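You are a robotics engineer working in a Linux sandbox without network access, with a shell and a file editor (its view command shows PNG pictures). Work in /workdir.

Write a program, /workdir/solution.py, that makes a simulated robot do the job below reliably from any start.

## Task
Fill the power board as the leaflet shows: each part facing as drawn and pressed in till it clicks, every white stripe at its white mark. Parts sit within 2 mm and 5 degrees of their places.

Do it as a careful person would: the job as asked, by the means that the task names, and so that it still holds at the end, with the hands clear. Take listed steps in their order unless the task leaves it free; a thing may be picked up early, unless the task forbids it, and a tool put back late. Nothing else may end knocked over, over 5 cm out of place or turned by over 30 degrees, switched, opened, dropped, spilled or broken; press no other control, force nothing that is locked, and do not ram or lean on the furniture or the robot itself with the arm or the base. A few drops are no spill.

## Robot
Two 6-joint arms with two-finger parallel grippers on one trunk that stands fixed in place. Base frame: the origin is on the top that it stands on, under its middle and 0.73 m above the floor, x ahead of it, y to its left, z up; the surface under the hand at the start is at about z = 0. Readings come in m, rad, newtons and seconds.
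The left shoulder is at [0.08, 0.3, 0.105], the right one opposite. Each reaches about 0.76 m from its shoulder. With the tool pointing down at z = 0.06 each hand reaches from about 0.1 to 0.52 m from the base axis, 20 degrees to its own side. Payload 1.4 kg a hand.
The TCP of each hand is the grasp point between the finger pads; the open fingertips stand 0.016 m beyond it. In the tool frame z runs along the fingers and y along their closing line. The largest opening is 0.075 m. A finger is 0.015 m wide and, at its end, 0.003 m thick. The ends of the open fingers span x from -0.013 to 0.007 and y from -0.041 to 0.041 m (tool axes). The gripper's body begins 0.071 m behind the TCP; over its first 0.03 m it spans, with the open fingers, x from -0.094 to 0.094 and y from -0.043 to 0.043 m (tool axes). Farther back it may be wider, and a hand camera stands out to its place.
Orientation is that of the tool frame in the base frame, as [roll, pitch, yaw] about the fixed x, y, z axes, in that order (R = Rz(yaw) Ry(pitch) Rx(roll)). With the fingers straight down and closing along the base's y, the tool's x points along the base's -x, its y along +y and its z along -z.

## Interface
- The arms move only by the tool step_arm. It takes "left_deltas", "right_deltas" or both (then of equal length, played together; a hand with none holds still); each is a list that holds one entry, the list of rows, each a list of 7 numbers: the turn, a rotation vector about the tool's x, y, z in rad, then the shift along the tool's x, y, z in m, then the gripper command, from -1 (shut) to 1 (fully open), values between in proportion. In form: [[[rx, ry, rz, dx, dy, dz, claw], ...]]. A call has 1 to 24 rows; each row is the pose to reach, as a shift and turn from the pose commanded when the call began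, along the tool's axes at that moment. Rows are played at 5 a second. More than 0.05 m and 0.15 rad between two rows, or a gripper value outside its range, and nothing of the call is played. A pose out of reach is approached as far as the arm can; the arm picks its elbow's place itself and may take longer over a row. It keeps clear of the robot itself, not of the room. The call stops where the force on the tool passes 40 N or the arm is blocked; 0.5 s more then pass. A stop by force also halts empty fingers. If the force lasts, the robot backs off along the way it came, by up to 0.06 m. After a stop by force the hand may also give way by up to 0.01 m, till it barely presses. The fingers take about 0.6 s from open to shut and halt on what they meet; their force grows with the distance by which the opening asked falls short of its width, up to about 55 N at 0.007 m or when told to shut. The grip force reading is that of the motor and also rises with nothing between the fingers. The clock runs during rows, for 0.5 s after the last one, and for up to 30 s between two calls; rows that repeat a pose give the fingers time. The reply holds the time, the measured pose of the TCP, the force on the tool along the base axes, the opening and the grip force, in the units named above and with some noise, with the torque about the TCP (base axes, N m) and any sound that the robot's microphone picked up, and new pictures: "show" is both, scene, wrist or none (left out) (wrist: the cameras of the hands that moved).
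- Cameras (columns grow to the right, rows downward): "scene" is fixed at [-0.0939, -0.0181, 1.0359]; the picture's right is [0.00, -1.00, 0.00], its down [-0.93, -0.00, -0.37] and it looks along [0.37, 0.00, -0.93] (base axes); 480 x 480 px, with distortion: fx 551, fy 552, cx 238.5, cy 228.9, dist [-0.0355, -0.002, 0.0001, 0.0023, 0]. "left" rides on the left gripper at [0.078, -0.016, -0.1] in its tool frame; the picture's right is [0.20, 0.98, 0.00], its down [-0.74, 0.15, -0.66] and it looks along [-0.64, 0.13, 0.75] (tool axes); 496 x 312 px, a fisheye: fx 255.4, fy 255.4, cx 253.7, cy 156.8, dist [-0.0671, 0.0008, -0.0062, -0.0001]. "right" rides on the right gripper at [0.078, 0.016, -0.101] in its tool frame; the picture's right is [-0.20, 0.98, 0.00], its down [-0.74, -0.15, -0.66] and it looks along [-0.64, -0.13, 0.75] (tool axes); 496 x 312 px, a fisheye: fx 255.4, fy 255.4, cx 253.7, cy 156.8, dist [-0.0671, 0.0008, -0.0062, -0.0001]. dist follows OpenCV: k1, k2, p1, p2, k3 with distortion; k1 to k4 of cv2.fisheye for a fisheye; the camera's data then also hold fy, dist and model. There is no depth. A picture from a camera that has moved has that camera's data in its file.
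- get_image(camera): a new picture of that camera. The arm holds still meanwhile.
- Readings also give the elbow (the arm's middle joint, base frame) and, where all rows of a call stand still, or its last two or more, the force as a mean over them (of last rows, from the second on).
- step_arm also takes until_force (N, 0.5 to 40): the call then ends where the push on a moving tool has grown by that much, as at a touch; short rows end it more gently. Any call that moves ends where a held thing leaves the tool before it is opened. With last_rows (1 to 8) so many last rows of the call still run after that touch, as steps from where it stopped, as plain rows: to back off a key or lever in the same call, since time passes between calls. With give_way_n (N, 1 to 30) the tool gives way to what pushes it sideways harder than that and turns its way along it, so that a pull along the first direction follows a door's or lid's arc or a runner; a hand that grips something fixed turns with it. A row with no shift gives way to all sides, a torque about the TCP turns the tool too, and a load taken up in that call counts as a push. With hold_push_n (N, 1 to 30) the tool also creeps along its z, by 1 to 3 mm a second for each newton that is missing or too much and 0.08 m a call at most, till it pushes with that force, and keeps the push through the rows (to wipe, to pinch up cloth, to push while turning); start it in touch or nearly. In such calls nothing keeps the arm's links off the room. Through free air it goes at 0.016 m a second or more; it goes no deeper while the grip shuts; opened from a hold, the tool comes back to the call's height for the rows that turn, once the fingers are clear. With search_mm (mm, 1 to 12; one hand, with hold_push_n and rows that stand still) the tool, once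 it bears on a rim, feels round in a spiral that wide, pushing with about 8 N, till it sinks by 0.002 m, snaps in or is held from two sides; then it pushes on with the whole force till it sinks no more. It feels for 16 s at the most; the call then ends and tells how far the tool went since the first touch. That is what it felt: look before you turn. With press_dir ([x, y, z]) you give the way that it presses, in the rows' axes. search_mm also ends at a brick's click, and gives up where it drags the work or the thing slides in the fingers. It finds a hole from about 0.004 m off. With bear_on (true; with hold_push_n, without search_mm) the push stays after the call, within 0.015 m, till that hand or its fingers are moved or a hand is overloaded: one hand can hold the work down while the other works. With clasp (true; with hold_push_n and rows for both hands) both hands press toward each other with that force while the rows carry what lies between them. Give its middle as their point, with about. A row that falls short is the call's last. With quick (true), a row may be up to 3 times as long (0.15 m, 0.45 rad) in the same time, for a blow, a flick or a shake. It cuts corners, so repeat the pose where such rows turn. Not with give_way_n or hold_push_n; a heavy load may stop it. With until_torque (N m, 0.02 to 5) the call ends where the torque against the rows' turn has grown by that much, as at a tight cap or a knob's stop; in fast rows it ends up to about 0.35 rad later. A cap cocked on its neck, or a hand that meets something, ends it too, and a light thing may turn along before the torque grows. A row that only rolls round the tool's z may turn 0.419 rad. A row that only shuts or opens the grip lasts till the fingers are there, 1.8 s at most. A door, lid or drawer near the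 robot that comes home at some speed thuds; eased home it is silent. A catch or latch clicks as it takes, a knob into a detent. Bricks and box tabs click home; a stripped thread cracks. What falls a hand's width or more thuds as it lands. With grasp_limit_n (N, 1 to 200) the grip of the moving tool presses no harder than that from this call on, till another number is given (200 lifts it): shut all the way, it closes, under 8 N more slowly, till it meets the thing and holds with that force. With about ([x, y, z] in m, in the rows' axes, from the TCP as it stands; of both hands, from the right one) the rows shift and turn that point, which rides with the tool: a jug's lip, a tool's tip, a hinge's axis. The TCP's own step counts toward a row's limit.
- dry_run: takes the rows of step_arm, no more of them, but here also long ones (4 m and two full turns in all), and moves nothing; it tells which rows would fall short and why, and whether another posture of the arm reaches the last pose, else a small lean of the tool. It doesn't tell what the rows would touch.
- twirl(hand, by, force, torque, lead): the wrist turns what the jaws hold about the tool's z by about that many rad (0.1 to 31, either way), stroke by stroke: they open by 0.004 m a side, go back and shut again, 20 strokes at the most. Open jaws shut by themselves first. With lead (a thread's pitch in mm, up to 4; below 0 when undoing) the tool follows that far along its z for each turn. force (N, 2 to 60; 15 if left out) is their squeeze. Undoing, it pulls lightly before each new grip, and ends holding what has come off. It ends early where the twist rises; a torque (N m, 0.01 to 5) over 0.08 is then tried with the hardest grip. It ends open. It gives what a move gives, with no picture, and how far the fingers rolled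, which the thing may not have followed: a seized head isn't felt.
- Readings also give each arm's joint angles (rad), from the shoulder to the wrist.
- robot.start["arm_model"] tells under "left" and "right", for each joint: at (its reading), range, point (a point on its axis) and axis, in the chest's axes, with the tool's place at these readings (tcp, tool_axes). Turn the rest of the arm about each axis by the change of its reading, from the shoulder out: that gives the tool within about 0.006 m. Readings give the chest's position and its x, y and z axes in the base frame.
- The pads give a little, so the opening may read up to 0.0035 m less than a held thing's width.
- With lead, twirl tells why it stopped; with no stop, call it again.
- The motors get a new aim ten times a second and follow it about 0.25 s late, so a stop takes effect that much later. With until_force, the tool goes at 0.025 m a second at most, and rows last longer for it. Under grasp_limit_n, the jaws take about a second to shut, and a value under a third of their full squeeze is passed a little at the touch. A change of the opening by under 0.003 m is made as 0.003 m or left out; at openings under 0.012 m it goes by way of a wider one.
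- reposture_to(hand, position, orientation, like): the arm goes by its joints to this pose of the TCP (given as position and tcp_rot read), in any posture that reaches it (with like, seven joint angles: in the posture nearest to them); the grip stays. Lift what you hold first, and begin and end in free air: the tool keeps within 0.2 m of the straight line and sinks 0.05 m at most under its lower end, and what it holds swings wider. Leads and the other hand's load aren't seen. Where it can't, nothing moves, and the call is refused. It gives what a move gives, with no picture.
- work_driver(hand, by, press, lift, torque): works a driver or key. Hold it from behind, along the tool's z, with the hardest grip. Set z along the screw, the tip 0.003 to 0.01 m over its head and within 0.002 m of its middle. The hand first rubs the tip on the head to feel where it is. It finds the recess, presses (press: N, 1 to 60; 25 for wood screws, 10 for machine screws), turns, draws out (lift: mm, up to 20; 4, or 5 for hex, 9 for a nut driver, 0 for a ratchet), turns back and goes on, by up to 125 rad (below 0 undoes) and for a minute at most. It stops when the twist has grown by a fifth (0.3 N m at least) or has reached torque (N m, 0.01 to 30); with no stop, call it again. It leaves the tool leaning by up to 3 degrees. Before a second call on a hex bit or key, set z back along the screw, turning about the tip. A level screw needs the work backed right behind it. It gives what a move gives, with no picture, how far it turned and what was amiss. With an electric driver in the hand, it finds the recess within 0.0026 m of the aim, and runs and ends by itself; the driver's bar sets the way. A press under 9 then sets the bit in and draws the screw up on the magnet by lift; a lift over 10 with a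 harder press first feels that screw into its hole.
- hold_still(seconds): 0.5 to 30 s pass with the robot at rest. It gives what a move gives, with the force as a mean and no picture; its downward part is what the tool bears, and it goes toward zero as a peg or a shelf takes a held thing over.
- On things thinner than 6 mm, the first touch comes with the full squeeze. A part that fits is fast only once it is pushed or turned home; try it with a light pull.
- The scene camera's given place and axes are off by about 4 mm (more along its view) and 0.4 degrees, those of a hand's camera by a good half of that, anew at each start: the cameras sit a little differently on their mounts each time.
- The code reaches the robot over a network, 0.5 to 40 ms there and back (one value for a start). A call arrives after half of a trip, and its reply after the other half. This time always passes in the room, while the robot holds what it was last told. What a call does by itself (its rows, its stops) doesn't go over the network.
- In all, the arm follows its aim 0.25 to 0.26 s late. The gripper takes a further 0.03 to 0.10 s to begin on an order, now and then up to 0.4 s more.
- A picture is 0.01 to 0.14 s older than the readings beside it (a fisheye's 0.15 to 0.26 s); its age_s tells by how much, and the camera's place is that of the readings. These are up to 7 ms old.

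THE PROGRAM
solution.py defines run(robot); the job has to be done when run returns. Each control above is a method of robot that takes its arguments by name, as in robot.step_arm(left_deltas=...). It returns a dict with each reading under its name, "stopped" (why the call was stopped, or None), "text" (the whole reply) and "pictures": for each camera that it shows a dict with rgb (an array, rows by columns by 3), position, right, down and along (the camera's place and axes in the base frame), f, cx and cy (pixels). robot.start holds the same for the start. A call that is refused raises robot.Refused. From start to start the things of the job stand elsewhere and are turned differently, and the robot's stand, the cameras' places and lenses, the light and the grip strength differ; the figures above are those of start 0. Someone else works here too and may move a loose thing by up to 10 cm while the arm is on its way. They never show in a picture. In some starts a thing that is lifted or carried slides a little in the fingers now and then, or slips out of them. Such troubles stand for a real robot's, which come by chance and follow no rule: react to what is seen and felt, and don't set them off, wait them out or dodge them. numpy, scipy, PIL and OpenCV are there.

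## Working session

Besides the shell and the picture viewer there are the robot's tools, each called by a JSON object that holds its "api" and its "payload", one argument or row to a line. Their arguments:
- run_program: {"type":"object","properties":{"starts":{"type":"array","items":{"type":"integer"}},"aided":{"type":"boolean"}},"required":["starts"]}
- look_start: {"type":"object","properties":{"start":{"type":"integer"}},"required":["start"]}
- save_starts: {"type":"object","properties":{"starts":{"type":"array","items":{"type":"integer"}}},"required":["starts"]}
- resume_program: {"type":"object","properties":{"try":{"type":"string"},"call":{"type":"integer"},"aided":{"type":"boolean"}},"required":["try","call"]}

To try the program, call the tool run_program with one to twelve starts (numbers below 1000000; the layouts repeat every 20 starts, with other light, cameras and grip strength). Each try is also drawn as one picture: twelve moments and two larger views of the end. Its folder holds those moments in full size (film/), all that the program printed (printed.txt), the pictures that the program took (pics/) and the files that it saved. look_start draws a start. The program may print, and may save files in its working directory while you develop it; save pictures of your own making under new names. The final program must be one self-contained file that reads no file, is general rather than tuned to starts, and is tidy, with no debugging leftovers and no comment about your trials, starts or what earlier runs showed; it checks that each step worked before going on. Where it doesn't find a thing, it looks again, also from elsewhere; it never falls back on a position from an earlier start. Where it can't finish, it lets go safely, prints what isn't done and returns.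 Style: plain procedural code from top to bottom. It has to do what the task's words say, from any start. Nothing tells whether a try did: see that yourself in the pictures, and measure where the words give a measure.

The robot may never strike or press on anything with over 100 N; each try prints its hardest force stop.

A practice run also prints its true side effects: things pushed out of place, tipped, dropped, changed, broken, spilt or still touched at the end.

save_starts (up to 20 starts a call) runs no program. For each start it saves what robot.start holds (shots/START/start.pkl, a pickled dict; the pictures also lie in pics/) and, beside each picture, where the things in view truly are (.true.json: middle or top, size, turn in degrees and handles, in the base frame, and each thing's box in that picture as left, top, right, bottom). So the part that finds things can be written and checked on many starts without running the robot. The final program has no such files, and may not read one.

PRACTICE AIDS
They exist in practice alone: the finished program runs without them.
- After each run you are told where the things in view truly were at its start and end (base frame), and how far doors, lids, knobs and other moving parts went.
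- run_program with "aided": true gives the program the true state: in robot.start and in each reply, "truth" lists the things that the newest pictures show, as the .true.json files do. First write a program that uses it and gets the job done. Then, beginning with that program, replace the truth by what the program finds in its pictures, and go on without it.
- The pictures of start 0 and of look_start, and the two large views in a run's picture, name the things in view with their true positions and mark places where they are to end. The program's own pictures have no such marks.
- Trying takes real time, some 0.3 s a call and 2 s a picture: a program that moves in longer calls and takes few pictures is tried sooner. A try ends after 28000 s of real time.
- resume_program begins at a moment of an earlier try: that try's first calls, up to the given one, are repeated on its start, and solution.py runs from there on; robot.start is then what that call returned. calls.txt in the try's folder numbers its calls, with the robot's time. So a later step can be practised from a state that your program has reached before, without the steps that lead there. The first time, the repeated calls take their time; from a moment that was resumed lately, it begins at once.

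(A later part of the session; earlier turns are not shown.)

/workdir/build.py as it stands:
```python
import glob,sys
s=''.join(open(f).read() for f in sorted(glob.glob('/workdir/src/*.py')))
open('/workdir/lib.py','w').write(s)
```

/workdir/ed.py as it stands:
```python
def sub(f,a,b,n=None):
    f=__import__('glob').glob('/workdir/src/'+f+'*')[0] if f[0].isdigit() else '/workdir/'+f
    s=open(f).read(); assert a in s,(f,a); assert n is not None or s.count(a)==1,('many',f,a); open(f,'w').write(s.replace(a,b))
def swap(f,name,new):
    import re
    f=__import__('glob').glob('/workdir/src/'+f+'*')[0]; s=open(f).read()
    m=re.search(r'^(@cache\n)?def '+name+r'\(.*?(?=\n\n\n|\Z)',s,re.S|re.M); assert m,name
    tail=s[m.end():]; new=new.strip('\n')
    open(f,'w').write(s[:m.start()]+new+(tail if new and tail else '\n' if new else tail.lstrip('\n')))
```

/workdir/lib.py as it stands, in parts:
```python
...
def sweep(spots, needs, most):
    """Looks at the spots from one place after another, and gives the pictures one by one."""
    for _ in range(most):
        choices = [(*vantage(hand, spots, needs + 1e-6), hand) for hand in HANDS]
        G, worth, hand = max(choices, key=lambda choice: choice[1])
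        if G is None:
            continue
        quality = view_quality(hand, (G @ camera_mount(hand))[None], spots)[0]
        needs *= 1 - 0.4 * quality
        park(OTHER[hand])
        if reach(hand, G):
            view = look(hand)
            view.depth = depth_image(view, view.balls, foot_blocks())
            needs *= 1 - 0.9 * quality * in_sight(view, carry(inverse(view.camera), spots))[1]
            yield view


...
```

```bash
cd /workdir; for s in 146 152; do awk '/^FILL 11 /{f=1} f' runs/035_start$s/trace.txt | awk '/^INSERT/{f=1} f' | grep -e 'fit#' -e landed -e pressed -e aim -e '=>' -e snap -e watch | cut -c1-120 | sed 's/  fit#[0-9]* capac//' | head -64; echo; done
```

```text
 s0.93 t[-4.0,-1.1,1.3] d[0.5,0.7,-3.0] [-7.0,-7.0] true[0,-1,-1]y-84t9
 watch True [-75,140,209] angle 94.9 cpu1.1
 s0.88 t[0.9,0.4,-0.4] d[-0.5,3.4,-1.1] [-7.0,-7.0] true[0,-4,0]y-84t1
 aim [-0.0,0.0,-0.0,0.0]
 s1.02 t[-0.5,0.1,-0.5] d[-0.1,0.1,-0.2]  true[1,-5,1]y-84t2
 landed [-1.2,-0.4,3.5,-0.8] tilt [-6,9]
 s0.93 t[-0.6,-0.1,0.6] d[0.1,-0.4,-0.0]  true[2,-4,3]y-84t2
 pressed [-2.7,-1.1,0.9,4.8] tilt [-17,13]
 aim [-0.0,0.6,-1.1,2.5]
 s0.92 t[-0.5,-0.0,-0.1] d[-0.0,0.1,-0.3]  true[1,-5,1]y-84t2
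 landed [0.8,1.5,3.2,5.4] tilt [-3,2]
 s0.96 t[-0.5,-0.1,-0.9] d[-0.0,0.1,-0.2]  true[3,-4,4]y-84t2
 pressed [-0.8,0.5,0.8,4.3] tilt [-12,3]
 aim [-0.1,0.5,-1.2,3.3]
 s0.94 t[-0.7,-0.1,0.9] d[0.0,-0.2,-0.1]  true[1,-5,1]y-84t2
 landed [-0.3,0.6,3.1,6.9] tilt [-3,2]
 s0.92 t[-0.4,-0.1,0.6] d[-0.0,0.1,-0.1]  true[1,-3,3]y-84t1
 pressed [-0.3,-0.9,0.9,10.3] tilt [-10,4]
 aim [-0.2,0.6,-1.1,-6.3]
 s0.97 t[-0.4,0.1,-0.5] d[-0.0,0.1,-0.1]  true[1,-5,1]y-85t1
 landed [-0.9,0.2,3.0,-10.2] tilt [-3,6]
 s0.90 t[-0.4,-0.1,0.2] d[0.1,-0.1,-0.1]  true[2,-5,4]y-85t1
 pressed [-2.5,-0.5,0.7,-4.8] tilt [-11,8]
 aim [0.0,0.7,-1.3,4.9]
 s0.92 t[-0.3,-0.1,1.2] d[0.0,-0.1,-0.0]  true[1,-4,1]y-84t1
 landed [0.4,0.4,3.1,10.4] tilt [-3,1]
 s0.85 t[-0.6,-0.1,2.3] d[-0.0,-0.3,-0.0]  true[3,-4,3]y-84t1
 pressed [-1.9,-0.0,0.7,25.2] tilt [-13,5]
 aim [-0.3,1.8,-1.4,-8.4]
 s0.93 t[-0.7,-0.3,-0.4] d[0.0,-0.1,-0.2]  true[1,-5,1]y-86t1
 landed [0.3,2.3,3.1,-10.4] tilt [-1,-4]
 s0.83 t[-0.3,-0.1,-1.0] d[0.0,-0.1,-0.0]  true[4,-5,4]y-86t1
 pressed [-2.5,1.9,0.5,-11.1] tilt [-8,-2]
 aim [-0.0,0.6,-1.3,5.6]
 s0.89 t[-0.4,-0.0,-0.0] d[-0.0,0.1,-0.1]  true[1,-5,1]y-85t1
 landed [0.1,1.9,3.0,4.1] tilt [0,1]
 s0.90 t[-0.4,0.0,-0.2] d[-0.1,0.1,-0.2]  true[2,-4,4]y-85t1
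 pressed [-1.0,0.6,0.6,6.6] tilt [-7,4]
 aim [-0.0,0.6,-1.3,5.6]
 s0.90 t[-0.0,-0.0,0.2] d[0.1,-0.3,0.2]  true[0,-5,1]y-84t1
 landed [-0.2,-1.3,2.9,7.7] tilt [-1,0]
 s0.83 t[-0.1,-0.1,0.2] d[0.1,-0.3,0.1]  true[1,-4,3]y-84t1
 pressed [-1.2,-2.9,0.7,9.1] tilt [0,2]
=> Ir!8
 s0.99 t[-1.5,-0.5,-1.3] d[0.8,-2.5,0.5] [-7.0,-7.0] true[0,-2,0]y-85t5
 watch True [64,109,192] angle 89.0 cpu1.4
 s0.88 t[0.1,-0.1,-0.3] d[0.7,-1.1,0.4] [-7.0,-7.0] true[0,-1,-1]y-83t1
 aim [-0.0,0.0,0.0,-0.2]
 s0.72 t[2.1,1.3,0.8] d[-1.2,0.3,-0.0]  true[1,0,0]y-84t6
 landed [0.4,-3.4,5.5,-4.3] tilt [8,17]
 aim [0.0,-0.4,0.7,0.9]
 s0.27 t[1.5,0.7,6.5] d[-0.4,1.0,1.1]  true[-1,1,-1]y-84t10
 landed [-1.7,3.0,4.4,120.4] tilt [21,20]
 aim [-0.0,-0.1,0.2,1.0]
 s0.60 t[5.1,-0.7,-2.0] d[0.3,0.3,-0.3]  true[-1,1,-1]y-92t8
 landed [0.1,1.8,4.4,-53.4] tilt [87,-9]
 s0.64 t[1.9,0.4,-2.7] d[-0.0,0.6,0.1]  true[2,1,1]y-92t9
 pressed [-2.5,2.0,2.0,-60.1] tilt [92,-4]
 aim [-0.0,0.1,-0.2,2.0]
 s0.58 t[1.5,0.6,-1.8] d[-0.2,0.5,0.0]  true[-1,0,-1]y-88t3
 landed [2.3,1.4,5.7,-6.5] tilt [11,-1]
 s0.72 t[1.6,0.6,-0.7] d[-0.2,0.5,0.1]  true[1,1,2]y-88t3
 pressed [0.4,0.8,2.5,-8.1] tilt [10,8]
 aim [-0.0,-0.2,0.2,2.1]

 s0.91 t[0.1,0.4,3.1] d[-0.7,-0.5,0.5] [-7.0,-7.0] true[0,0,-1]y-86t5
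 watch True [-148,174,158] angle 78.9 cpu0.9
 s0.61 t[-0.1,0.2,0.2] d[-0.7,-0.5,0.7] [-7.0,-7.0] true[0,-1,-1]y-90t1
 aim [-0.0,-0.0,0.0,0.3]
 s0.55 t[-0.6,-0.1,-0.1] d[-0.0,-0.1,0.2]  true[1,0,-1]y-90t1
 landed [-0.6,0.5,4.6,1.3] tilt [0,6]
 s0.57 t[-0.4,0.1,0.6] d[-0.1,-0.3,0.4]  true[1,-2,1]y-90t1
 pressed [-1.1,2.1,1.4,5.4] tilt [0,10]
 aim [0.1,-0.1,-0.0,2.4]
 s0.59 t[-0.3,0.1,0.8] d[-0.1,-0.1,0.2]  true[1,-1,-1]y-90t1
 landed [0.3,0.7,5.0,7.8] tilt [2,3]
 s0.53 t[-0.2,-0.0,0.1] d[-0.0,0.2,-0.2]  true[0,-2,1]y-90t1
 pressed [-0.3,1.7,1.0,9.7] tilt [2,9]
 aim [-0.1,-0.6,0.3,1.5]
 s0.57 t[0.1,-0.1,-0.3] d[0.1,0.1,-0.1]  true[0,0,-1]y-90t0
 landed [-0.5,0.1,4.9,0.1] tilt [4,4]
 s0.57 t[-1.6,0.1,0.3] d[-0.0,-1.4,0.6]  true[0,1,0]y-90t1
 pressed [-0.6,0.3,0.3,1.5] tilt [-3,10]
 aim [0.3,-0.7,-0.1,-3.6]
 s0.57 t[0.7,0.1,1.2] d[-0.1,0.5,-0.2]  true[1,0,-1]y-90t1
 landed [0.5,-0.2,4.9,1.4] tilt [7,5]
 s0.56 t[-1.5,0.2,0.8] d[-0.1,-1.3,0.5]  true[1,1,1]y-90t1
 pressed [-0.3,0.0,1.1,3.5] tilt [2,14]
 aim [-0.1,-0.7,0.4,-14.7]
 s0.53 t[1.1,-0.1,0.6] d[-0.0,0.6,0.0]  true[1,0,-1]y-91t1
 landed [0.4,-0.5,6.0,-13.4] tilt [10,3]
 s0.52 t[0.5,-0.0,0.5] d[-0.0,0.3,-0.1]  true[1,0,1]y-91t1
 pressed [0.3,0.3,2.6,-10.6] tilt [15,7]
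    1543.9 push/press  ['heard: snap','stops so far: 3'] r p[396.3,-109.8,65.4] e[-2,-11,-3,2,0,0] f[-1.9,-1.1,14.0] w33
=> Ir5
```

```bash
cd /workdir; python - <<'E'
import ast,re,collections
s=open('lib.py').read(); t=ast.parse(s)
names=collections.Counter(n.id for n in ast.walk(t) if isinstance(n,ast.Name) and isinstance(n.ctx,ast.Load))
top=[n.name for n in t.body if isinstance(n,ast.FunctionDef)]+[x.id for n in t.body if isinstance(n,ast.Assign) for tg in n.targets for x in ast.walk(tg) if isinstance(x,ast.Name)]
imps=[(a.asname or a.name) for n in t.body if isinstance(n,(ast.Import,ast.ImportFrom)) for a in n.names]
print('unused',[n for n in top+imps if not names[n]])
print('dups',[n for n,c in collections.Counter(top).items() if c>1])
for f in [n for n in ast.walk(t) if isinstance(n,ast.FunctionDef)]:
    st={x.id for x in ast.walk(f) if isinstance(x,ast.Name) and isinstance(x.ctx,ast.Store)}|{a.arg for a in f.args.args}
    ld={x.id for x in ast.walk(f) if isinstance(x,ast.Name) and isinstance(x.ctx,ast.Load)}
    u=st-ld-{'_'}
    if u: print(f.name,u)
print('classes',[n.name for n in ast.walk(t) if isinstance(n,ast.ClassDef)])
print(max(map(len,s.split('\n'))), len(s.split('\n')))
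E
grep -n -i -e "print(" -e "open(" -e "truth" -e "trial" -e "\bruns\b" -e "debug" -e "pickle" -e "start [0-9]" lib.py | cut -c1-170; sed -n 1,24p lib.py; grep -n "^ *#" lib.py | grep -v -e '-----' | cut -c1-190
```

```text
unused ['run']
dups []
sweep {'worth'}
classes []
188 2613
365:def draw_print():
420:PRINT, MARKS = draw_print(), print_marks()
441:        trial = pose(turn(heading * Z), height * Z) @ camera
442:        match = cv2.matchTemplate(from_above(view.lens, green, trial, PRINT_SPAN + reach, 2), wanted, cv2.TM_CCOEFF_NORMED)
445:            best = match.max(), shift(np.r_[2 * np.array(cell) - reach, 0] * MM) @ trial
842:    """Balls (x, y, z, radius) that fill a finger; y runs outward from its pad."""
2555:        print("A step was broken off:", trouble)
2610:        print("Not fitted:", ", ".join(PLACES[place][0] for place in places))
2612:        print("Every part has clicked into its place.")
"""Fills the power board: finds each part, turns it upright from hand to hand and presses it home."""
from contextlib import suppress
from functools import cache
from itertools import islice
from types import SimpleNamespace as Record

import cv2
import numpy as np
from scipy import ndimage
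from scipy.linalg import block_diag
from scipy.spatial import ConvexHull
from scipy.spatial.transform import Rotation

MM = 0.001
HANDS = ("left", "right")
SIDE = {"left": 1, "right": -1}
OTHER = {"left": "right", "right": "left"}
X, Y, Z = np.eye(3)
now = Record(base={hand: np.eye(4) for hand in HANDS})


# ---------------------------------------------------------------- geometry

def turn(vector):
220:# Each paint's mean and spread of log(red / green), log(blue / green) and log(green / the bench's grey).
684:# now.errors: the board's x, y, z and heading; then for each arm six joint offsets, six errors of the camera's mount,
685:# four of sag and six of the arm's foot.
994:# How far an aim must lead a moving joint (mrad): friction, friction per N m of load, offset, offset per N m; and the doubt of each.
1226:# The parts in the leaflet's order, with the place (mm, board frame) of the middle of each one's underside.
1502:# What gives each thing away: its paints, their height over the ground (mm), and how much fine pattern counts. The most striking come first.
1507:# While things are missing, the arms keep this high over the whole bench.
1709:# Where a part can be gripped: the closing axis, the part's width along it, and the middle and half size of the faces (mm).
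1722:# A fuse is held by its ends and set on its clips, this high over its place; the fingers don't fit any deeper.
```

```bash
cd /workdir; cat > /tmp/e4.py <<'E'
from ed import *
sub('45','G, worth, hand = max(choices','G, _, hand = max(choices')
sub('10','trial','guess',n=3)
E
PYTHONPATH=. python /tmp/e4.py && python build.py; grep -n "guess" lib.py | cut -c1-150; cp lib.py solution.py; python -c "import solution"; cp lib.py v/lib_036.py; md5sum solution.py
```

```text
441:        guess = pose(turn(heading * Z), height * Z) @ camera
442:        match = cv2.matchTemplate(from_above(view.lens, green, guess, PRINT_SPAN + reach, 2), wanted, cv2.TM_CCOEFF_NORMED)
445:            best = match.max(), shift(np.r_[2 * np.array(cell) - reach, 0] * MM) @ guess
ddda1244eea1a71e04c25a723f28c7cb  solution.py
```

{"api": "run_program", "payload": {
  "starts": [200,201,202,203,205,211,213,214]
}}

```text
start 200: the program ran to its end; ended at 1507 s after 964 calls; force stops 0; side effects: none; picture: runs/036_start200/film.png
truly, at the start (base frame, m): striped capacitor middle [0.519, 0.27, 0.018], turned 100.0 degrees; striped capacitor middle [0.243, 0.341, 0.018], turned -178.0 degrees; striped capacitor middle [0.388, 0.305, 0.018], turned 48.0 degrees; board relay middle [0.465, 0.085, 0.008], turned -165.0 degrees; board relay middle [0.235, 0.142, 0.008], turned -107.0 degrees; ring choke middle [0.47, -0.06, 0.008], turned -154.0 degrees; finned rectifier middle [0.359, -0.29, 0.016], turned 151.0 degrees; board transformer middle [0.496, -0.326, 0.022], turned 3.0 degrees; terminal block middle [0.163, -0.032, 0.008], turned 64.0 degrees; cartridge fuse middle [0.206, -0.041, 0.005], turned 95.0 degrees; cartridge fuse middle [0.135, -0.192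, 0.005], turned 118.0 degrees; control card middle [0.166, -0.116, 0.006], turned -45.0 degrees; gas nozzle middle [0.36, 0.4, 0.039], turned -90.0 degrees; pink parts pad middle [0.363, 0.187, 0.006], turned -94.0 degrees; grey parts pad middle [0.35, -0.205, 0.011], turned -90.0 degrees; fan housing middle [0.36, -0.405, 0.021], turned -90.0 degrees
truly, at the end (base frame, m): striped capacitor middle [0.399, 0.039, 0.043], turned -90.0 degrees; striped capacitor middle [0.399, -0.007, 0.043], turned -90.0 degrees; striped capacitor middle [0.399, 0.083, 0.043], turned -90.0 degrees; board relay middle [0.297, 0.087, 0.029], turned -90.0 degrees; board relay middle [0.297, 0.044, 0.029], turned -90.0 degrees; ring choke middle [0.348, 0.008, 0.034], turned 90.0 degrees; finned rectifier middle [0.4, -0.072, 0.038], turned -90.0 degrees; board transformer middle [0.346, 0.075, 0.037], turned -90.0 degrees; terminal block middle [0.295, -0.078, 0.028], turned -91.0 degrees; cartridge fuse middle [0.316, -0.011, 0.029], turned 90.0 degrees; cartridge fuse middle [0.289, -0.012, 0.029], turned 90.0 degrees; control card middle [0.337, -0.066, 0.044], turned -90.0 degrees; gas nozzle middle [0.36, 0.4, 0.039], turned -90.0 degrees; copper contact tip middle [0.26, 0.455, 0.021], turned -90.0 degrees; fan housing middle [0.36, -0.405, 0.021], turned -90.0 degrees; push rivet middle [0.24, -0.417, 0.014], turned -90.0 degrees
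Every part has clicked into its place.

start 201: the program ran to its end; ended at 1393 s after 870 calls; force stops 0; side effects: none; picture: runs/036_start201/film.png
truly, at the start (base frame, m): striped capacitor middle [0.246, 0.125, 0.018], turned -151.0 degrees; striped capacitor middle [0.405, 0.138, 0.018], turned -82.0 degrees; striped capacitor middle [0.5, -0.094, 0.018], turned -42.0 degrees; board relay middle [0.242, -0.255, 0.008], turned 117.0 degrees; board relay middle [0.113, -0.045, 0.008], turned -50.0 degrees; ring choke middle [0.173, -0.254, 0.008], turned -97.0 degrees; finned rectifier middle [0.499, -0.508, 0.013], turned -16.0 degrees; board transformer middle [0.323, -0.488, 0.019], turned -5.0 degrees; terminal block middle [0.195, -0.341, 0.008], turned 57.0 degrees; cartridge fuse middle [0.476, -0.147, 0.005], turned 34.0 degrees; cartridge fuse middle [0.224, -0.148, 0.005], turned 156.0 degrees; control card middle [0.463, -0.294, 0.006], turned 154.0 degrees; gas nozzle middle [0.36, 0.2, 0.039], turned -90.0 degrees; grey parts pad middle [0.35, -0.405, 0.011], turned -90.0 degrees; copper contact tip middle [0.26, 0.255, 0.021], turned -90.0 degrees; contact tip rack middle [0.26, 0.255, 0.006], turned -90.0 degrees
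truly, at the end (base frame, m): striped capacitor middle [0.399, -0.162, 0.043], turned -90.0 degrees; striped capacitor middle [0.399, -0.117, 0.043], turned -90.0 degrees; striped capacitor middle [0.399, -0.207, 0.043], turned -90.0 degrees; board relay middle [0.297, -0.156, 0.029], turned -90.0 degrees; board relay middle [0.297, -0.113, 0.029], turned -90.0 degrees; ring choke middle [0.348, -0.192, 0.034], turned 91.0 degrees; finned rectifier middle [0.4, -0.272, 0.038], turned -90.0 degrees; board transformer middle [0.346, -0.125, 0.037], turned -90.0 degrees; terminal block middle [0.295, -0.278, 0.028], turned -89.0 degrees; cartridge fuse middle [0.289, -0.212, 0.029], turned 90.0 degrees; cartridge fuse middle [0.316, -0.213, 0.029], turned 90.0 degrees; control card middle [0.337, -0.266, 0.044], turned -90.0 degrees; gas diffuser middle [0.26, 0.4, 0.011], turned -90.0 degrees; grey parts pad middle [0.35, -0.405, 0.011], turned -90.0 degrees; push rivet middle [0.24, -0.572, 0.014], turned -90.0 degrees; copper contact tip middle [0.26, 0.255, 0.021], turned -90.0 degrees
Every part has clicked into its place.

start 202: the program ran to its end; ended at 1349 s after 831 calls; force stops 0; side effects: none; picture: runs/036_start202/film.png
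truly, at the start (base frame, m): striped capacitor middle [0.058, 0.123, 0.018], turned 173.0 degrees; striped capacitor middle [0.319, 0.362, 0.018], turned -11.0 degrees; striped capacitor middle [0.233, 0.357, 0.017], turned 2.0 degrees; board relay middle [0.431, 0.145, 0.008], turned -176.0 degrees; board relay middle [0.147, 0.145, 0.008], turned -21.0 degrees; ring choke middle [0.113, 0.065, 0.008], turned -111.0 degrees; finned rectifier middle [0.079, -0.076, 0.013], turned 133.0 degrees; board transformer middle [0.238, -0.256, 0.016], turned 175.0 degrees; terminal block middle [0.461, -0.238, 0.008], turned -3.0 degrees; cartridge fuse middle [0.218, -0.187, 0.017], turned -102.0 degrees; cartridge fuse middle [0.222, 0.181, 0.005], turned -12.0 degrees; control card middle [0.196, 0.048, 0.011], turned -138.0 degrees; fan housing middle [0.31, -0.355, 0.021], turned -90.0 degrees; pink parts pad middle [0.3, 0.255, 0.006], turned -90.0 degrees; gas nozzle middle [0.31, 0.45, 0.039], turned -90.0 degrees; grey parts pad middle [0.312, -0.139, 0.011], turned -94.0 degrees
truly, at the end (base frame, m): striped capacitor middle [0.349, 0.043, 0.043], turned -90.0 degrees; striped capacitor middle [0.349, 0.088, 0.043], turned -90.0 degrees; striped capacitor middle [0.349, 0.133, 0.043], turned -90.0 degrees; board relay middle [0.247, 0.137, 0.029], turned -90.0 degrees; board relay middle [0.247, 0.094, 0.029], turned -90.0 degrees; ring choke middle [0.298, 0.058, 0.034], turned 90.0 degrees; finned rectifier middle [0.35, -0.022, 0.038], turned -90.0 degrees; board transformer middle [0.296, 0.125, 0.037], turned -90.0 degrees; terminal block middle [0.245, -0.028, 0.028], turned -90.0 degrees; cartridge fuse middle [0.266, 0.038, 0.029], turned -90.0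 degrees; cartridge fuse middle [0.239, 0.038, 0.029], turned 90.0 degrees; control card middle [0.287, -0.016, 0.044], turned -90.0 degrees; gas nozzle middle [0.31, 0.45, 0.039], turned -90.0 degrees; fan housing middle [0.31, -0.355, 0.021], turned -90.0 degrees; push rivet middle [0.19, -0.412, 0.014], turned -90.0 degrees; push rivet middle [0.19, -0.457, 0.014], turned -90.0 degrees
Every part has clicked into its place.

start 203: the program ran to its end; ended at 1984 s after 1213 calls; force stops 0; side effects: none; picture: runs/036_start203/film.png
truly, at the start (base frame, m): striped capacitor middle [0.474, 0.431, 0.018], turned -116.0 degrees; striped capacitor middle [0.475, 0.177, 0.018], turned -20.0 degrees; striped capacitor middle [0.198, 0.132, 0.018], turned 17.0 degrees; board relay middle [0.492, 0.24, 0.008], turned -151.0 degrees; board relay middle [0.391, 0.406, 0.008], turned -13.0 degrees; ring choke middle [0.454, 0.106, 0.008], turned -69.0 degrees; finned rectifier middle [0.254, -0.202, 0.013], turned 176.0 degrees; board transformer middle [0.087, -0.094, 0.022], turned -114.0 degrees; terminal block middle [0.223, 0.049, 0.008], turned -114.0 degrees; cartridge fuse middle [0.276, -0.035, 0.005], turned 11.0 degrees; cartridge fuse middle [0.218, 0.229, 0.005], turned -70.0 degrees; control card middle [0.394, -0.132, 0.018], turned 123.0 degrees; fan housing middle [0.36, -0.305, 0.021], turned -90.0 degrees; pink parts pad middle [0.35, 0.305, 0.006], turned -90.0 degrees; push rivet middle [0.24, -0.272, 0.014], turned -90.0 degrees; push rivet middle [0.24, -0.317, 0.014], turned -90.0 degrees
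truly, at the end (base frame, m): striped capacitor middle [0.399, 0.093, 0.043], turned -90.0 degrees; striped capacitor middle [0.399, 0.138, 0.043], turned -90.0 degrees; striped capacitor middle [0.399, 0.183, 0.043], turned -90.0 degrees; board relay middle [0.297, 0.187, 0.029], turned -90.0 degrees; board relay middle [0.297, 0.144, 0.029], turned -90.0 degrees; ring choke middle [0.348, 0.108, 0.034], turned -90.0 degrees; finned rectifier middle [0.4, 0.028, 0.038], turned -90.0 degrees; board transformer middle [0.346, 0.175, 0.037], turned -91.0 degrees; terminal block middle [0.295, 0.022, 0.028], turned -90.0 degrees; cartridge fuse middle [0.289, 0.088, 0.029], turned 90.0 degrees; cartridge fuse middle [0.316, 0.088, 0.029], turned -90.0 degrees; control card middle [0.337, 0.034, 0.044], turned -90.0 degrees; push rivet middle [0.24, -0.407, 0.014], turned -90.0 degrees; push rivet middle [0.24, -0.362, 0.014], turned -90.0 degrees; shaft cap middle [0.27, -0.49, 0.006], turned -90.0 degrees; rivet rack middle [0.24, -0.34, 0.008], turned -90.0 degrees
A step was broken off: the rectifier has slipped out of the fingers
Every part has clicked into its place.

start 205: the program ran to its end; ended at 1266 s after 804 calls; force stops 0; side effects: none; picture: runs/036_start205/film.png
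truly, at the start (base frame, m): striped capacitor middle [0.2, 0.14, 0.018], turned -99.0 degrees; striped capacitor middle [0.503, 0.092, 0.018], turned 127.0 degrees; striped capacitor middle [0.348, 0.305, 0.018], turned 139.0 degrees; board relay middle [0.509, 0.267, 0.008], turned -119.0 degrees; board relay middle [0.471, 0.019, 0.008], turned -179.0 degrees; ring choke middle [0.257, 0.148, 0.028], turned -120.0 degrees; finned rectifier middle [0.16, -0.22, 0.013], turned -138.0 degrees; board transformer middle [0.462, -0.305, 0.022], turned -134.0 degrees; terminal block middle [0.209, 0.0, 0.008], turned -141.0 degrees; cartridge fuse middle [0.255, 0.023, 0.005], turned 88.0 degrees; cartridge fuse middle [0.382, -0.302, 0.005], turned -40.0 degrees; control card middle [0.183, -0.091, 0.006], turned 166.0 degrees; gas nozzle middle [0.36, 0.4, 0.039], turned -90.0 degrees; pink parts pad middle [0.346, 0.207, 0.006], turned -93.0 degrees; grey parts pad middle [0.35, -0.205, 0.011], turned -90.0 degrees; fan housing middle [0.36, -0.405, 0.021], turned -90.0 degrees
truly, at the end (base frame, m): striped capacitor middle [0.482, -0.043, 0.018], turned 77.0 degrees; striped capacitor middle [0.399, -0.007, 0.043], turned -90.0 degrees; striped capacitor middle [0.399, 0.038, 0.043], turned -90.0 degrees; board relay middle [0.297, 0.087, 0.029], turned -90.0 degrees; board relay middle [0.297, 0.044, 0.029], turned -90.0 degrees; ring choke middle [0.348, 0.008, 0.034], turned 89.0 degrees; finned rectifier middle [0.4, -0.072, 0.038], turned -91.0 degrees; board transformer middle [0.346, 0.075, 0.037], turned -90.0 degrees; terminal block middle [0.295, -0.078, 0.028], turned -91.0 degrees; cartridge fuse middle [0.289, -0.012, 0.029], turned 90.0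 degrees; cartridge fuse middle [0.316, -0.012, 0.029], turned -90.0 degrees; control card middle [0.337, -0.066, 0.044], turned -90.0 degrees; gas nozzle middle [0.36, 0.4, 0.039], turned -90.0 degrees; copper contact tip middle [0.26, 0.455, 0.021], turned -90.0 degrees; push rivet middle [0.24, -0.417, 0.014], turned -90.0 degrees; fan housing middle [0.36, -0.405, 0.021], turned -90.0 degrees
Every part has clicked into its place.

start 211: the program ran to its end; ended at 1268 s after 794 calls; force stops 0; side effects: none; picture: runs/036_start211/film.png
truly, at the start (base frame, m): striped capacitor middle [0.449, 0.23, 0.022], turned -43.0 degrees; striped capacitor middle [0.443, 0.42, 0.018], turned -163.0 degrees; striped capacitor middle [0.195, 0.338, 0.018], turned 116.0 degrees; board relay middle [0.188, 0.147, 0.008], turned 161.0 degrees; board relay middle [0.235, 0.239, 0.012], turned -77.0 degrees; ring choke middle [0.244, 0.026, 0.008], turned 42.0 degrees; finned rectifier middle [0.188, -0.174, 0.013], turned -168.0 degrees; board transformer middle [0.16, 0.009, 0.022], turned -91.0 degrees; terminal block middle [0.204, -0.052, 0.008], turned -163.0 degrees; cartridge fuse middle [0.289, -0.207, 0.005], turned -75.0 degrees; cartridge fuse middle [0.513, -0.203, 0.005], turned -108.0 degrees; control card middle [0.446, 0.134, 0.011], turned 19.0 degrees; fan housing middle [0.36, -0.305, 0.021], turned -90.0 degrees; pink parts pad middle [0.35, 0.305, 0.006], turned -90.0 degrees; push rivet middle [0.24, -0.317, 0.014], turned -90.0 degrees; push rivet middle [0.24, -0.272, 0.014], turned -90.0 degrees
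truly, at the end (base frame, m): striped capacitor middle [0.399, 0.183, 0.043], turned -90.0 degrees; striped capacitor middle [0.399, 0.138, 0.043], turned -90.0 degrees; striped capacitor middle [0.399, 0.093, 0.043], turned -90.0 degrees; board relay middle [0.297, 0.187, 0.029], turned -90.0 degrees; board relay middle [0.297, 0.144, 0.029], turned -90.0 degrees; ring choke middle [0.348, 0.108, 0.034], turned -90.0 degrees; finned rectifier middle [0.4, 0.028, 0.038], turned -91.0 degrees; board transformer middle [0.346, 0.175, 0.037], turned -91.0 degrees; terminal block middle [0.295, 0.022, 0.028], turned -89.0 degrees; cartridge fuse middle [0.289, 0.087, 0.029], turned 90.0 degrees; cartridge fuse middle [0.316, 0.088, 0.029], turned -90.0 degrees; control card middle [0.337, 0.034, 0.044], turned -90.0 degrees; push rivet middle [0.24, -0.407, 0.014], turned -90.0 degrees; gas nozzle middle [0.36, 0.5, 0.039], turned -90.0 degrees; push rivet middle [0.24, -0.362, 0.014], turned -90.0 degrees; shaft cap middle [0.27, -0.49, 0.006], turned -90.0 degrees
Every part has clicked into its place.

start 213: the program ran to its end; ended at 1286 s after 827 calls; force stops 0; side effects: none; picture: runs/036_start213/film.png
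truly, at the start (base frame, m): striped capacitor middle [0.452, 0.328, 0.018], turned 166.0 degrees; striped capacitor middle [0.162, 0.268, 0.018], turned 171.0 degrees; striped capacitor middle [0.131, 0.056, 0.018], turned 119.0 degrees; board relay middle [0.198, -0.025, 0.008], turned -171.0 degrees; board relay middle [0.477, -0.082, 0.008], turned -165.0 degrees; ring choke middle [0.185, 0.148, 0.008], turned 117.0 degrees; finned rectifier middle [0.236, -0.096, 0.013], turned 143.0 degrees; board transformer middle [0.225, -0.195, 0.022], turned 67.0 degrees; terminal block middle [0.545, -0.306, 0.008], turned -157.0 degrees; cartridge fuse middle [0.487, -0.24, 0.017], turned 125.0 degrees; cartridge fuse middle [0.217, -0.295, 0.005], turned -58.0 degrees; control card middle [0.343, -0.299, 0.006], turned -96.0 degrees; gas nozzle middle [0.36, 0.4, 0.039], turned -90.0 degrees; pink parts pad middle [0.35, 0.205, 0.006], turned -90.0 degrees; grey parts pad middle [0.399, -0.195, 0.011], turned -88.0 degrees; fan housing middle [0.36, -0.405, 0.021], turned -90.0 degrees
truly, at the end (base frame, m): striped capacitor middle [0.399, 0.038, 0.043], turned -90.0 degrees; striped capacitor middle [0.399, -0.007, 0.043], turned -90.0 degrees; striped capacitor middle [0.399, 0.083, 0.043], turned -90.0 degrees; board relay middle [0.297, 0.044, 0.029], turned -90.0 degrees; board relay middle [0.297, 0.087, 0.029], turned -90.0 degrees; ring choke middle [0.348, 0.008, 0.034], turned 90.0 degrees; finned rectifier middle [0.4, -0.072, 0.038], turned -90.0 degrees; board transformer middle [0.346, 0.075, 0.037], turned -91.0 degrees; terminal block middle [0.295, -0.078, 0.028], turned -91.0 degrees; cartridge fuse middle [0.289, -0.012, 0.029], turned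 90.0 degrees; cartridge fuse middle [0.316, -0.012, 0.029], turned -90.0 degrees; control card middle [0.337, -0.066, 0.044], turned -90.0 degrees; gas nozzle middle [0.36, 0.4, 0.039], turned -90.0 degrees; copper contact tip middle [0.26, 0.455, 0.021], turned -90.0 degrees; fan housing middle [0.36, -0.405, 0.021], turned -90.0 degrees; push rivet middle [0.24, -0.417, 0.014], turned -90.0 degrees
A step was broken off: the transformer has slipped out of the fingers
Every part has clicked into its place.

start 214: the program ran to its end; ended at 1785 s after 1135 calls; force stops 0; side effects: none; picture: runs/036_start214/film.png
truly, at the start (base frame, m): striped capacitor middle [0.444, 0.237, 0.018], turned -40.0 degrees; striped capacitor middle [0.157, -0.07, 0.018], turned 85.0 degrees; striped capacitor middle [0.452, 0.031, 0.022], turned -58.0 degrees; board relay middle [0.327, 0.215, 0.008], turned 173.0 degrees; board relay middle [0.487, -0.065, 0.008], turned -119.0 degrees; ring choke middle [0.419, 0.128, 0.026], turned 44.0 degrees; finned rectifier middle [0.513, -0.367, 0.013], turned -78.0 degrees; board transformer middle [0.501, -0.141, 0.022], turned 89.0 degrees; terminal block middle [0.123, -0.173, 0.008], turned 117.0 degrees; cartridge fuse middle [0.219, -0.114, 0.005], turned -32.0 degrees; cartridge fuse middle [0.353, -0.415, 0.005], turned -154.0 degrees; control card middle [0.176, -0.28, 0.006], turned -159.0 degrees; gas nozzle middle [0.36, 0.3, 0.039], turned -90.0 degrees; grey parts pad middle [0.35, -0.305, 0.011], turned -90.0 degrees; copper contact tip middle [0.26, 0.355, 0.021], turned -90.0 degrees; contact tip rack middle [0.26, 0.355, 0.006], turned -90.0 degrees
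truly, at the end (base frame, m): striped capacitor middle [0.399, -0.062, 0.043], turned -90.0 degrees; striped capacitor middle [0.399, -0.017, 0.043], turned -90.0 degrees; striped capacitor middle [0.4, -0.107, 0.043], turned -90.0 degrees; board relay middle [0.297, -0.012, 0.029], turned -90.0 degrees; board relay middle [0.297, -0.056, 0.029], turned -90.0 degrees; ring choke middle [0.348, -0.092, 0.034], turned -90.0 degrees; finned rectifier middle [0.4, -0.172, 0.038], turned -90.0 degrees; board transformer middle [0.346, -0.025, 0.037], turned -91.0 degrees; terminal block middle [0.295, -0.178, 0.028], turned -91.0 degrees; cartridge fuse middle [0.289, -0.113, 0.029], turned 90.0 degrees; cartridge fuse middle [0.316, -0.112, 0.029], turned -90.0 degrees; control card middle [0.337, -0.166, 0.044], turned -90.0 degrees; copper contact tip middle [0.26, 0.355, 0.021], turned -90.0 degrees; push rivet middle [0.24, -0.472, 0.014], turned -90.0 degrees; contact tip rack middle [0.26, 0.355, 0.006], turned -90.0 degrees; fan housing middle [0.36, -0.505, 0.021], turned -90.0 degrees
Every part has clicked into its place.
```

```bash
cd /workdir; cat sheet.py; tail -n 330 runs/036_start205/calls.txt | awk '{printf "%s:%s:%s ", $1,$2,substr($4,1,3)}' | fold -w 220 | head -30; ls runs/036_start205/pics | grep png | tail -75 | tr '\n' ' '
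```

```text
import sys,glob,cv2,numpy as np,os
run=sys.argv[1].replace('_','_start'); a,b=int(sys.argv[2]),int(sys.argv[3]); W=int(sys.argv[4]) if len(sys.argv)>4 else 4
fs=[f for f in sorted(glob.glob(f'runs/{run}/pics/*.png'),key=lambda f:int(os.path.basename(f).split('_')[0])) if a<=int(os.path.basename(f).split('_')[0])<=b]
w=1600//W; h=int(w*312/496); ims=[]
for f in fs:
    im=cv2.resize(cv2.imread(f),(w,h),interpolation=cv2.INTER_AREA); cv2.putText(im,os.path.basename(f)[:-4],(4,16),0,0.55,(0,255,255),2); ims.append(im)
while len(ims)%W: ims.append(np.zeros_like(ims[0]))
cv2.imwrite('v/a.png',np.vstack([np.hstack(ims[i:i+W]) for i in range(0,len(ims),W)]))
475:741.5:ste 476:742.7:ste 477:744.0:ste 478:745.4:ste 479:747.3:ste 480:749.5:ste 481:749.5:get 482:753.2:ste 483:753.2:get 484:756.1:ste 485:759.6:ste 486:762.6:ste 487:762.6:get 488:762.8:get 489:766.6:ste 490:766.6:
get 491:766.8:get 492:768.4:ste 493:769.7:ste 494:769.8:get 495:769.9:get 496:771.5:ste 497:772.7:ste 498:776.0:ste 499:776.1:get 500:776.2:get 501:777.8:ste 502:779.1:ste 503:779.1:get 504:779.3:get 505:780.8:ste 506:78
2.1:ste 507:783.3:ste 508:784.8:ste 509:786.6:ste 510:789.0:ste 511:791.2:ste 512:791.2:get 513:794.0:ste 514:796.5:ste 515:796.5:get 516:801.1:ste 517:802.2:ste 518:804.6:ste 519:806.7:ste 520:806.8:get 521:809.2:ste 52
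2:809.2:get 523:811.4:ste 524:813.1:ste 525:814.5:ste 526:816.0:ste 527:817.6:ste 528:817.6:get 529:819.3:ste 530:822.3:ste 531:825.4:ste 532:825.4:get 533:825.7:get 534:827.9:ste 535:829.0:ste 536:829.1:get 537:831.3:st
e 538:832.6:ste 539:834.0:ste 540:835.7:ste 541:837.8:ste 542:837.9:get 543:841.1:ste 544:843.9:ste 545:843.9:get 546:846.7:ste 547:849.9:ste 548:850.0:get 549:850.1:get 550:853.9:ste 551:853.9:get 552:854.1:get 553:855.
8:ste 554:857.2:ste 555:858.5:ste 556:860.1:ste 557:861.6:ste 558:864.4:ste 559:867.0:ste 560:868.5:ste 561:868.5:get 562:871.9:ste 563:872.0:get 564:882.6:ste 565:883.7:ste 566:887.5:ste 567:887.6:get 568:890.9:ste 569:
892.0:ste 570:893.2:ste 571:893.2:get 572:895.6:ste 573:897.4:ste 574:898.7:ste 575:900.3:ste 576:902.8:ste 577:904.0:ste 578:904.0:get 579:906.1:ste 580:908.9:ste 581:911.6:ste 582:913.3:ste 583:913.4:get 584:913.8:get 
585:916.2:ste 586:917.3:ste 587:918.5:ste 588:918.5:get 589:920.8:ste 590:922.0:ste 591:923.1:ste 592:924.4:ste 593:925.8:ste 594:927.5:ste 595:929.7:ste 596:929.7:get 597:932.6:ste 598:935.2:ste 599:935.3:get 600:937.8:
ste 601:941.4:ste 602:943.3:ste 603:943.3:get 604:943.5:get 605:947.4:ste 606:947.4:get 607:947.6:get 608:949.4:ste 609:950.8:ste 610:950.8:get 611:950.9:get 612:952.6:ste 613:953.8:ste 614:957.1:ste 615:957.2:get 616:95
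7.3:get 617:959.1:ste 618:960.4:ste 619:960.5:get 620:960.6:get 621:962.2:ste 622:963.8:ste 623:965.1:ste 624:966.7:ste 625:968.0:ste 626:971.1:ste 627:972.9:ste 628:972.9:get 629:975.9:ste 630:976.0:get 631:982.1:ste 63
2:982.2:get 633:984.7:ste 634:986.8:ste 635:986.9:get 636:993.8:ste 637:996.2:ste 638:998.1:ste 639:998.2:get 640:1001.0:ste 641:1003.0:ste 642:1003.0:get 643:1011.5:ste 644:1014.2:ste 645:1014.2:get 646:1017.8:ste 647:1
017.8:get 648:1020.8:ste 649:1022.5:ste 650:1023.9:ste 651:1025.4:ste 652:1027.0:ste 653:1027.0:get 654:1030.6:ste 655:1033.0:ste 656:1034.7:ste 657:1037.1:ste 658:1038.8:ste 659:1038.9:get 660:1041.0:get 661:1043.8:ste 
662:1044.9:ste 663:1046.1:ste 664:1046.1:get 665:1048.2:ste 666:1049.4:ste 667:1050.6:ste 668:1051.7:ste 669:1052.9:ste 670:1054.0:ste 671:1055.3:ste 672:1056.7:ste 673:1058.5:ste 674:1060.7:ste 675:1060.7:get 676:1064.2
:ste 677:1067.3:ste 678:1068.5:ste 679:1068.5:get 680:1072.1:ste 681:1076.0:ste 682:1076.0:get 683:1076.2:get 684:1081.3:ste 685:1081.3:get 686:1081.5:get 687:1083.1:ste 688:1084.5:ste 689:1084.5:get 690:1084.7:get 691:1
086.2:ste 692:1087.6:ste 693:1088.9:ste 694:1090.4:ste 695:1092.0:ste 696:1096.0:ste 697:1097.3:ste 698:1100.6:ste 699:1100.6:get 700:1103.3:ste 701:1103.3:get 702:1106.3:ste 703:1108.1:ste 704:1109.4:ste 705:1111.0:ste 
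706:1112.5:ste 707:1112.5:get 708:1115.1:ste 709:1118.2:ste 710:1121.3:ste 711:1121.4:get 712:1122.7:get 713:1124.9:ste 714:1126.2:ste 715:1128.6:ste 716:1131.2:ste 717:1131.3:get 718:1132.6:get 719:1135.2:ste 720:1136.3
:ste 721:1137.5:ste 722:1137.5:get 723:1139.7:ste 724:1141.0:ste 725:1142.3:ste 726:1144.1:ste 727:1146.2:ste 728:1146.3:get 729:1149.8:ste 730:1151.3:ste 731:1151.4:get 732:1155.0:ste 733:1159.2:ste 734:1160.6:ste 735:1
160.6:get 736:1160.7:get 737:1165.6:ste 738:1165.6:get 739:1165.7:get 740:1167.3:ste 741:1168.7:ste 742:1168.7:get 743:1168.9:get 744:1170.6:ste 745:1171.7:ste 746:1175.0:ste 747:1175.1:get 748:1175.2:get 749:1176.8:ste 
750:1178.2:ste 751:1178.2:get 752:1178.3:get 753:1180.0:ste 754:1181.4:ste 755:1182.7:ste 756:1184.3:ste 757:1185.8:ste 758:1189.5:ste 759:1190.8:ste 760:1193.0:ste 761:1193.1:get 762:1196.1:ste 763:1197.2:ste 764:1197.3
:get 765:1200.5:ste 766:1201.7:ste 767:1203.4:ste 768:1204.8:ste 769:1206.3:ste 770:1208.1:ste 771:1208.1:get 772:1210.9:ste 773:1213.5:ste 774:1216.8:ste 775:1216.8:get 776:1218.5:get 777:1221.5:ste 778:1221.5:get 779:1
223.7:ste 780:1225.5:ste 781:1226.9:ste 782:1228.6:ste 783:1230.8:ste 784:1230.8:get 785:1234.6:ste 786:1234.6:get 787:1238.2:ste 788:1241.7:ste 789:1244.0:ste 790:1244.1:get 791:1244.3:get 792:1248.9:ste 793:1248.9:get 
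794:1250.5:ste 795:1251.9:ste 796:1251.9:get 797:1253.4:ste 798:1254.8:ste 799:1255.9:ste 800:1257.5:ste 801:1259.0:ste 802:1261.4:ste 803:1262.8:ste 804:1265.8:ste 598_right.png 600_left.png 601_right.png 610_right.png 612_right.png 617_left.png 621_left.png 628_left.png 633_left.png 634_right.png 638_right.png 647_right.png 650_right.png 654_right.png 655_left.png 657_right.png 658_left.png 661_right.png 662_left.png 666_right.png 667_left.png 670_right.png 671_left.png 679_left.png 681_left.png 684_left.png 687_left.png 691_left.png 694_left.png 697_left.png 699_left.png 705_left.png 712_left.png 713_right.png 717_right.png 728_right.png 732_right.png 735_right.png 736_left.png 738_right.png 739_left.png 742_right.png 743_left.png 753_left.png 755_left.png 761_left.png 765_left.png 766_right.png 771_left.png 772_right.png 776_right.png 782_right.png 786_right.png 790_right.png 791_left.png 793_right.png 794_left.png 797_right.png 798_left.png 802_right.png 803_left.png 806_right.png 807_left.png 816_left.png 819_left.png 826_left.png 831_left.png 832_right.png 834_right.png 840_right.png 842_right.png 846_right.png 847_left.png 849_right.png 852_right.png 
```

View /workdir/runs/036_start205/film.png

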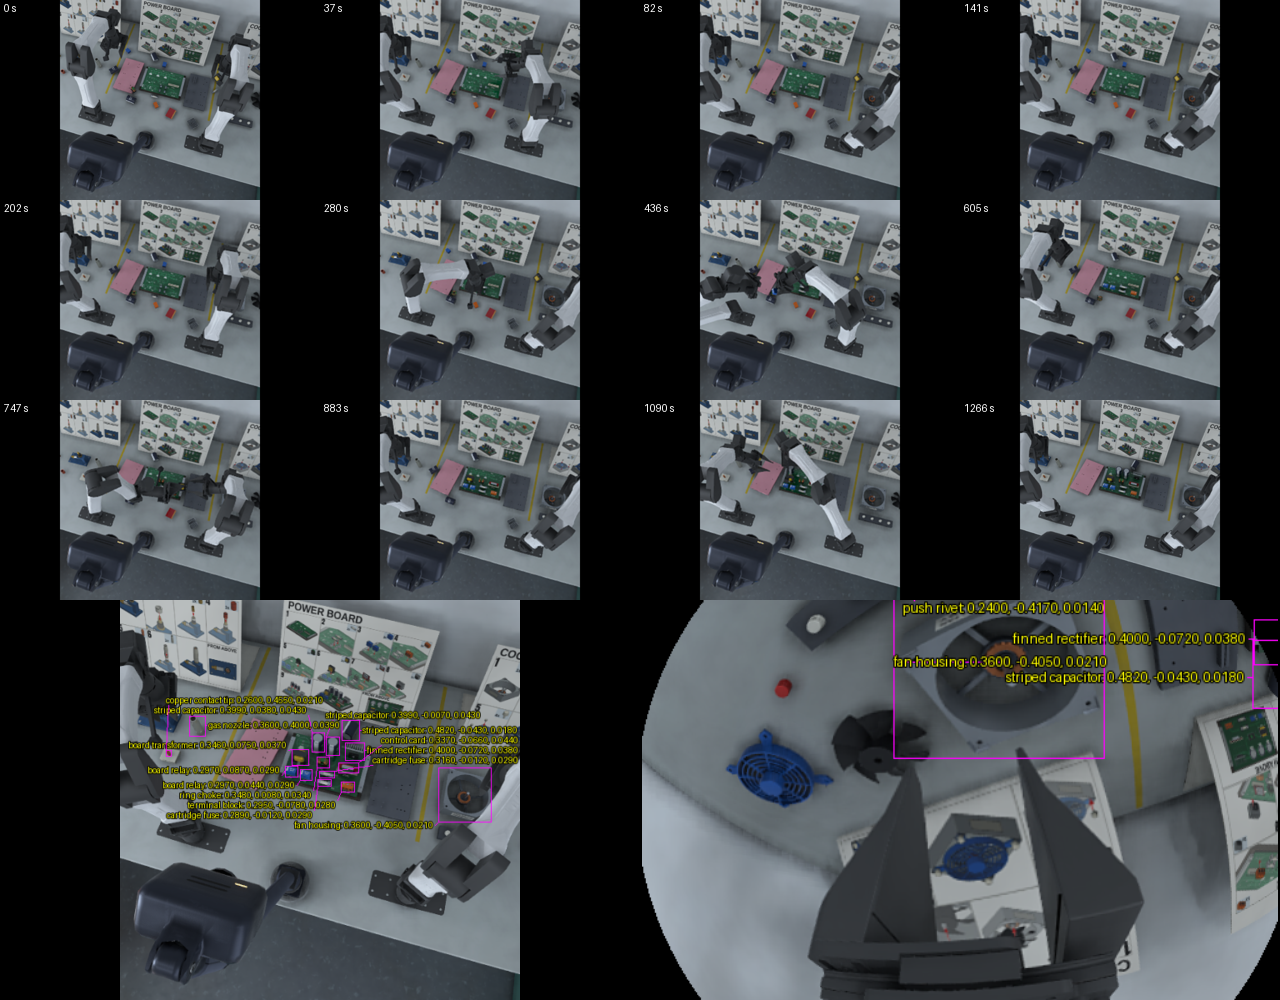

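```bash
cd /workdir; python sheet.py 036_205 728 795 5
```

```text
(no output)
```

View /workdir/v/a.png

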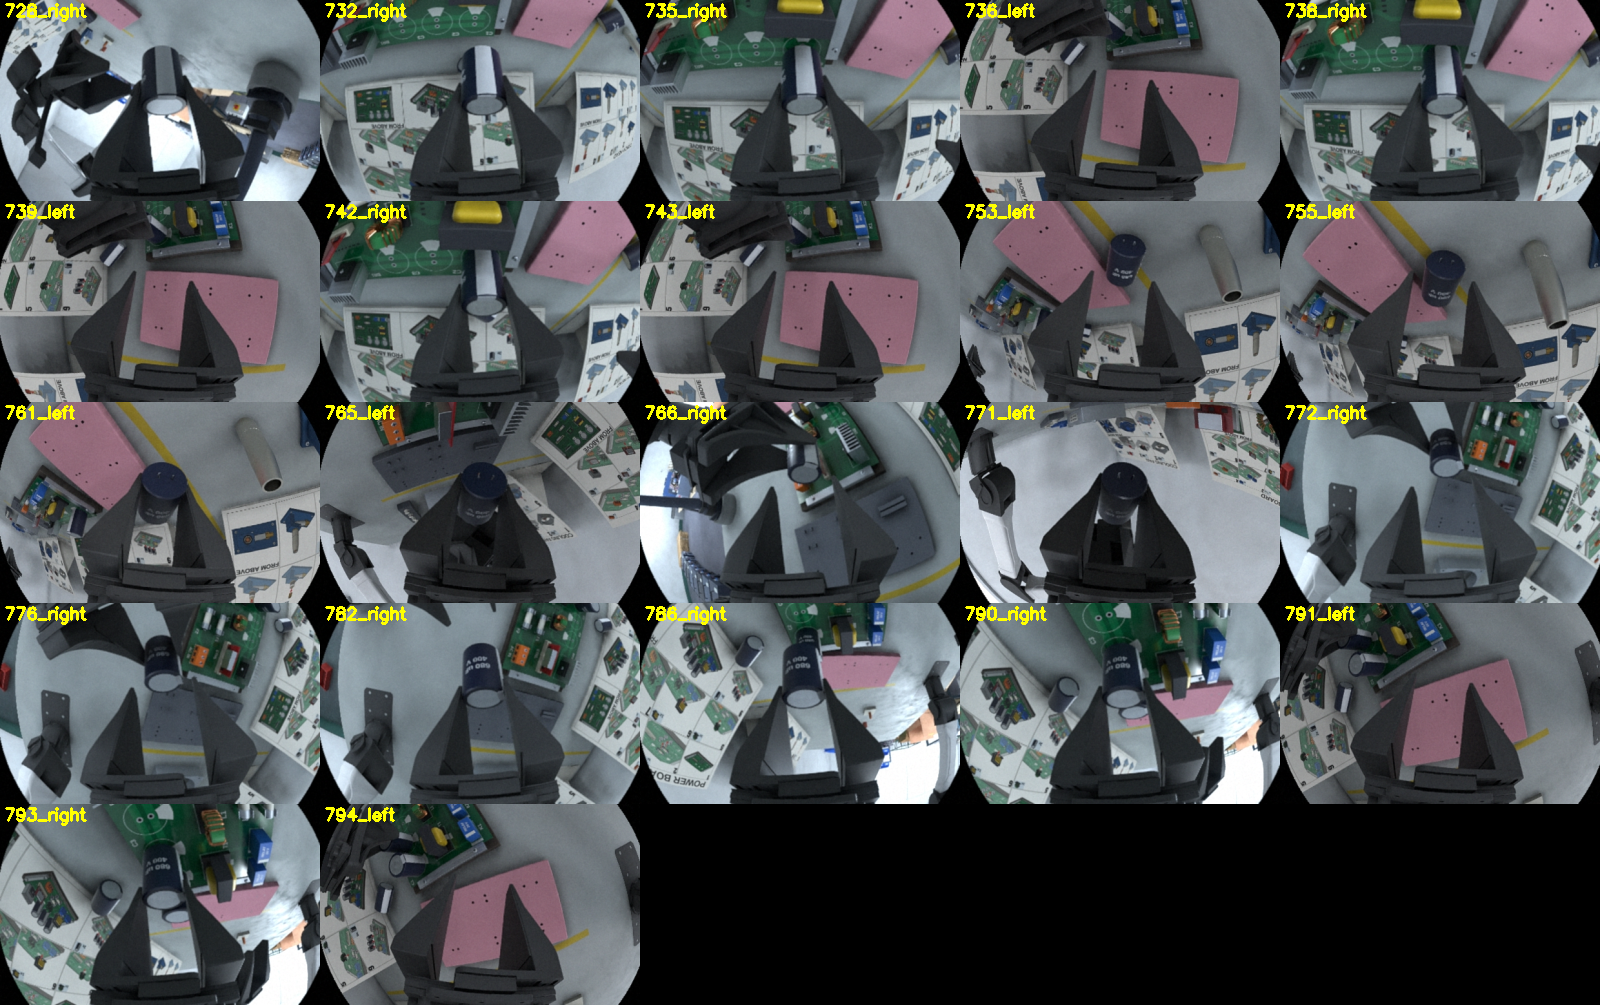

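```bash
cd /workdir; python sheet.py 036_205 796 860 4
```

```text
(no output)
```

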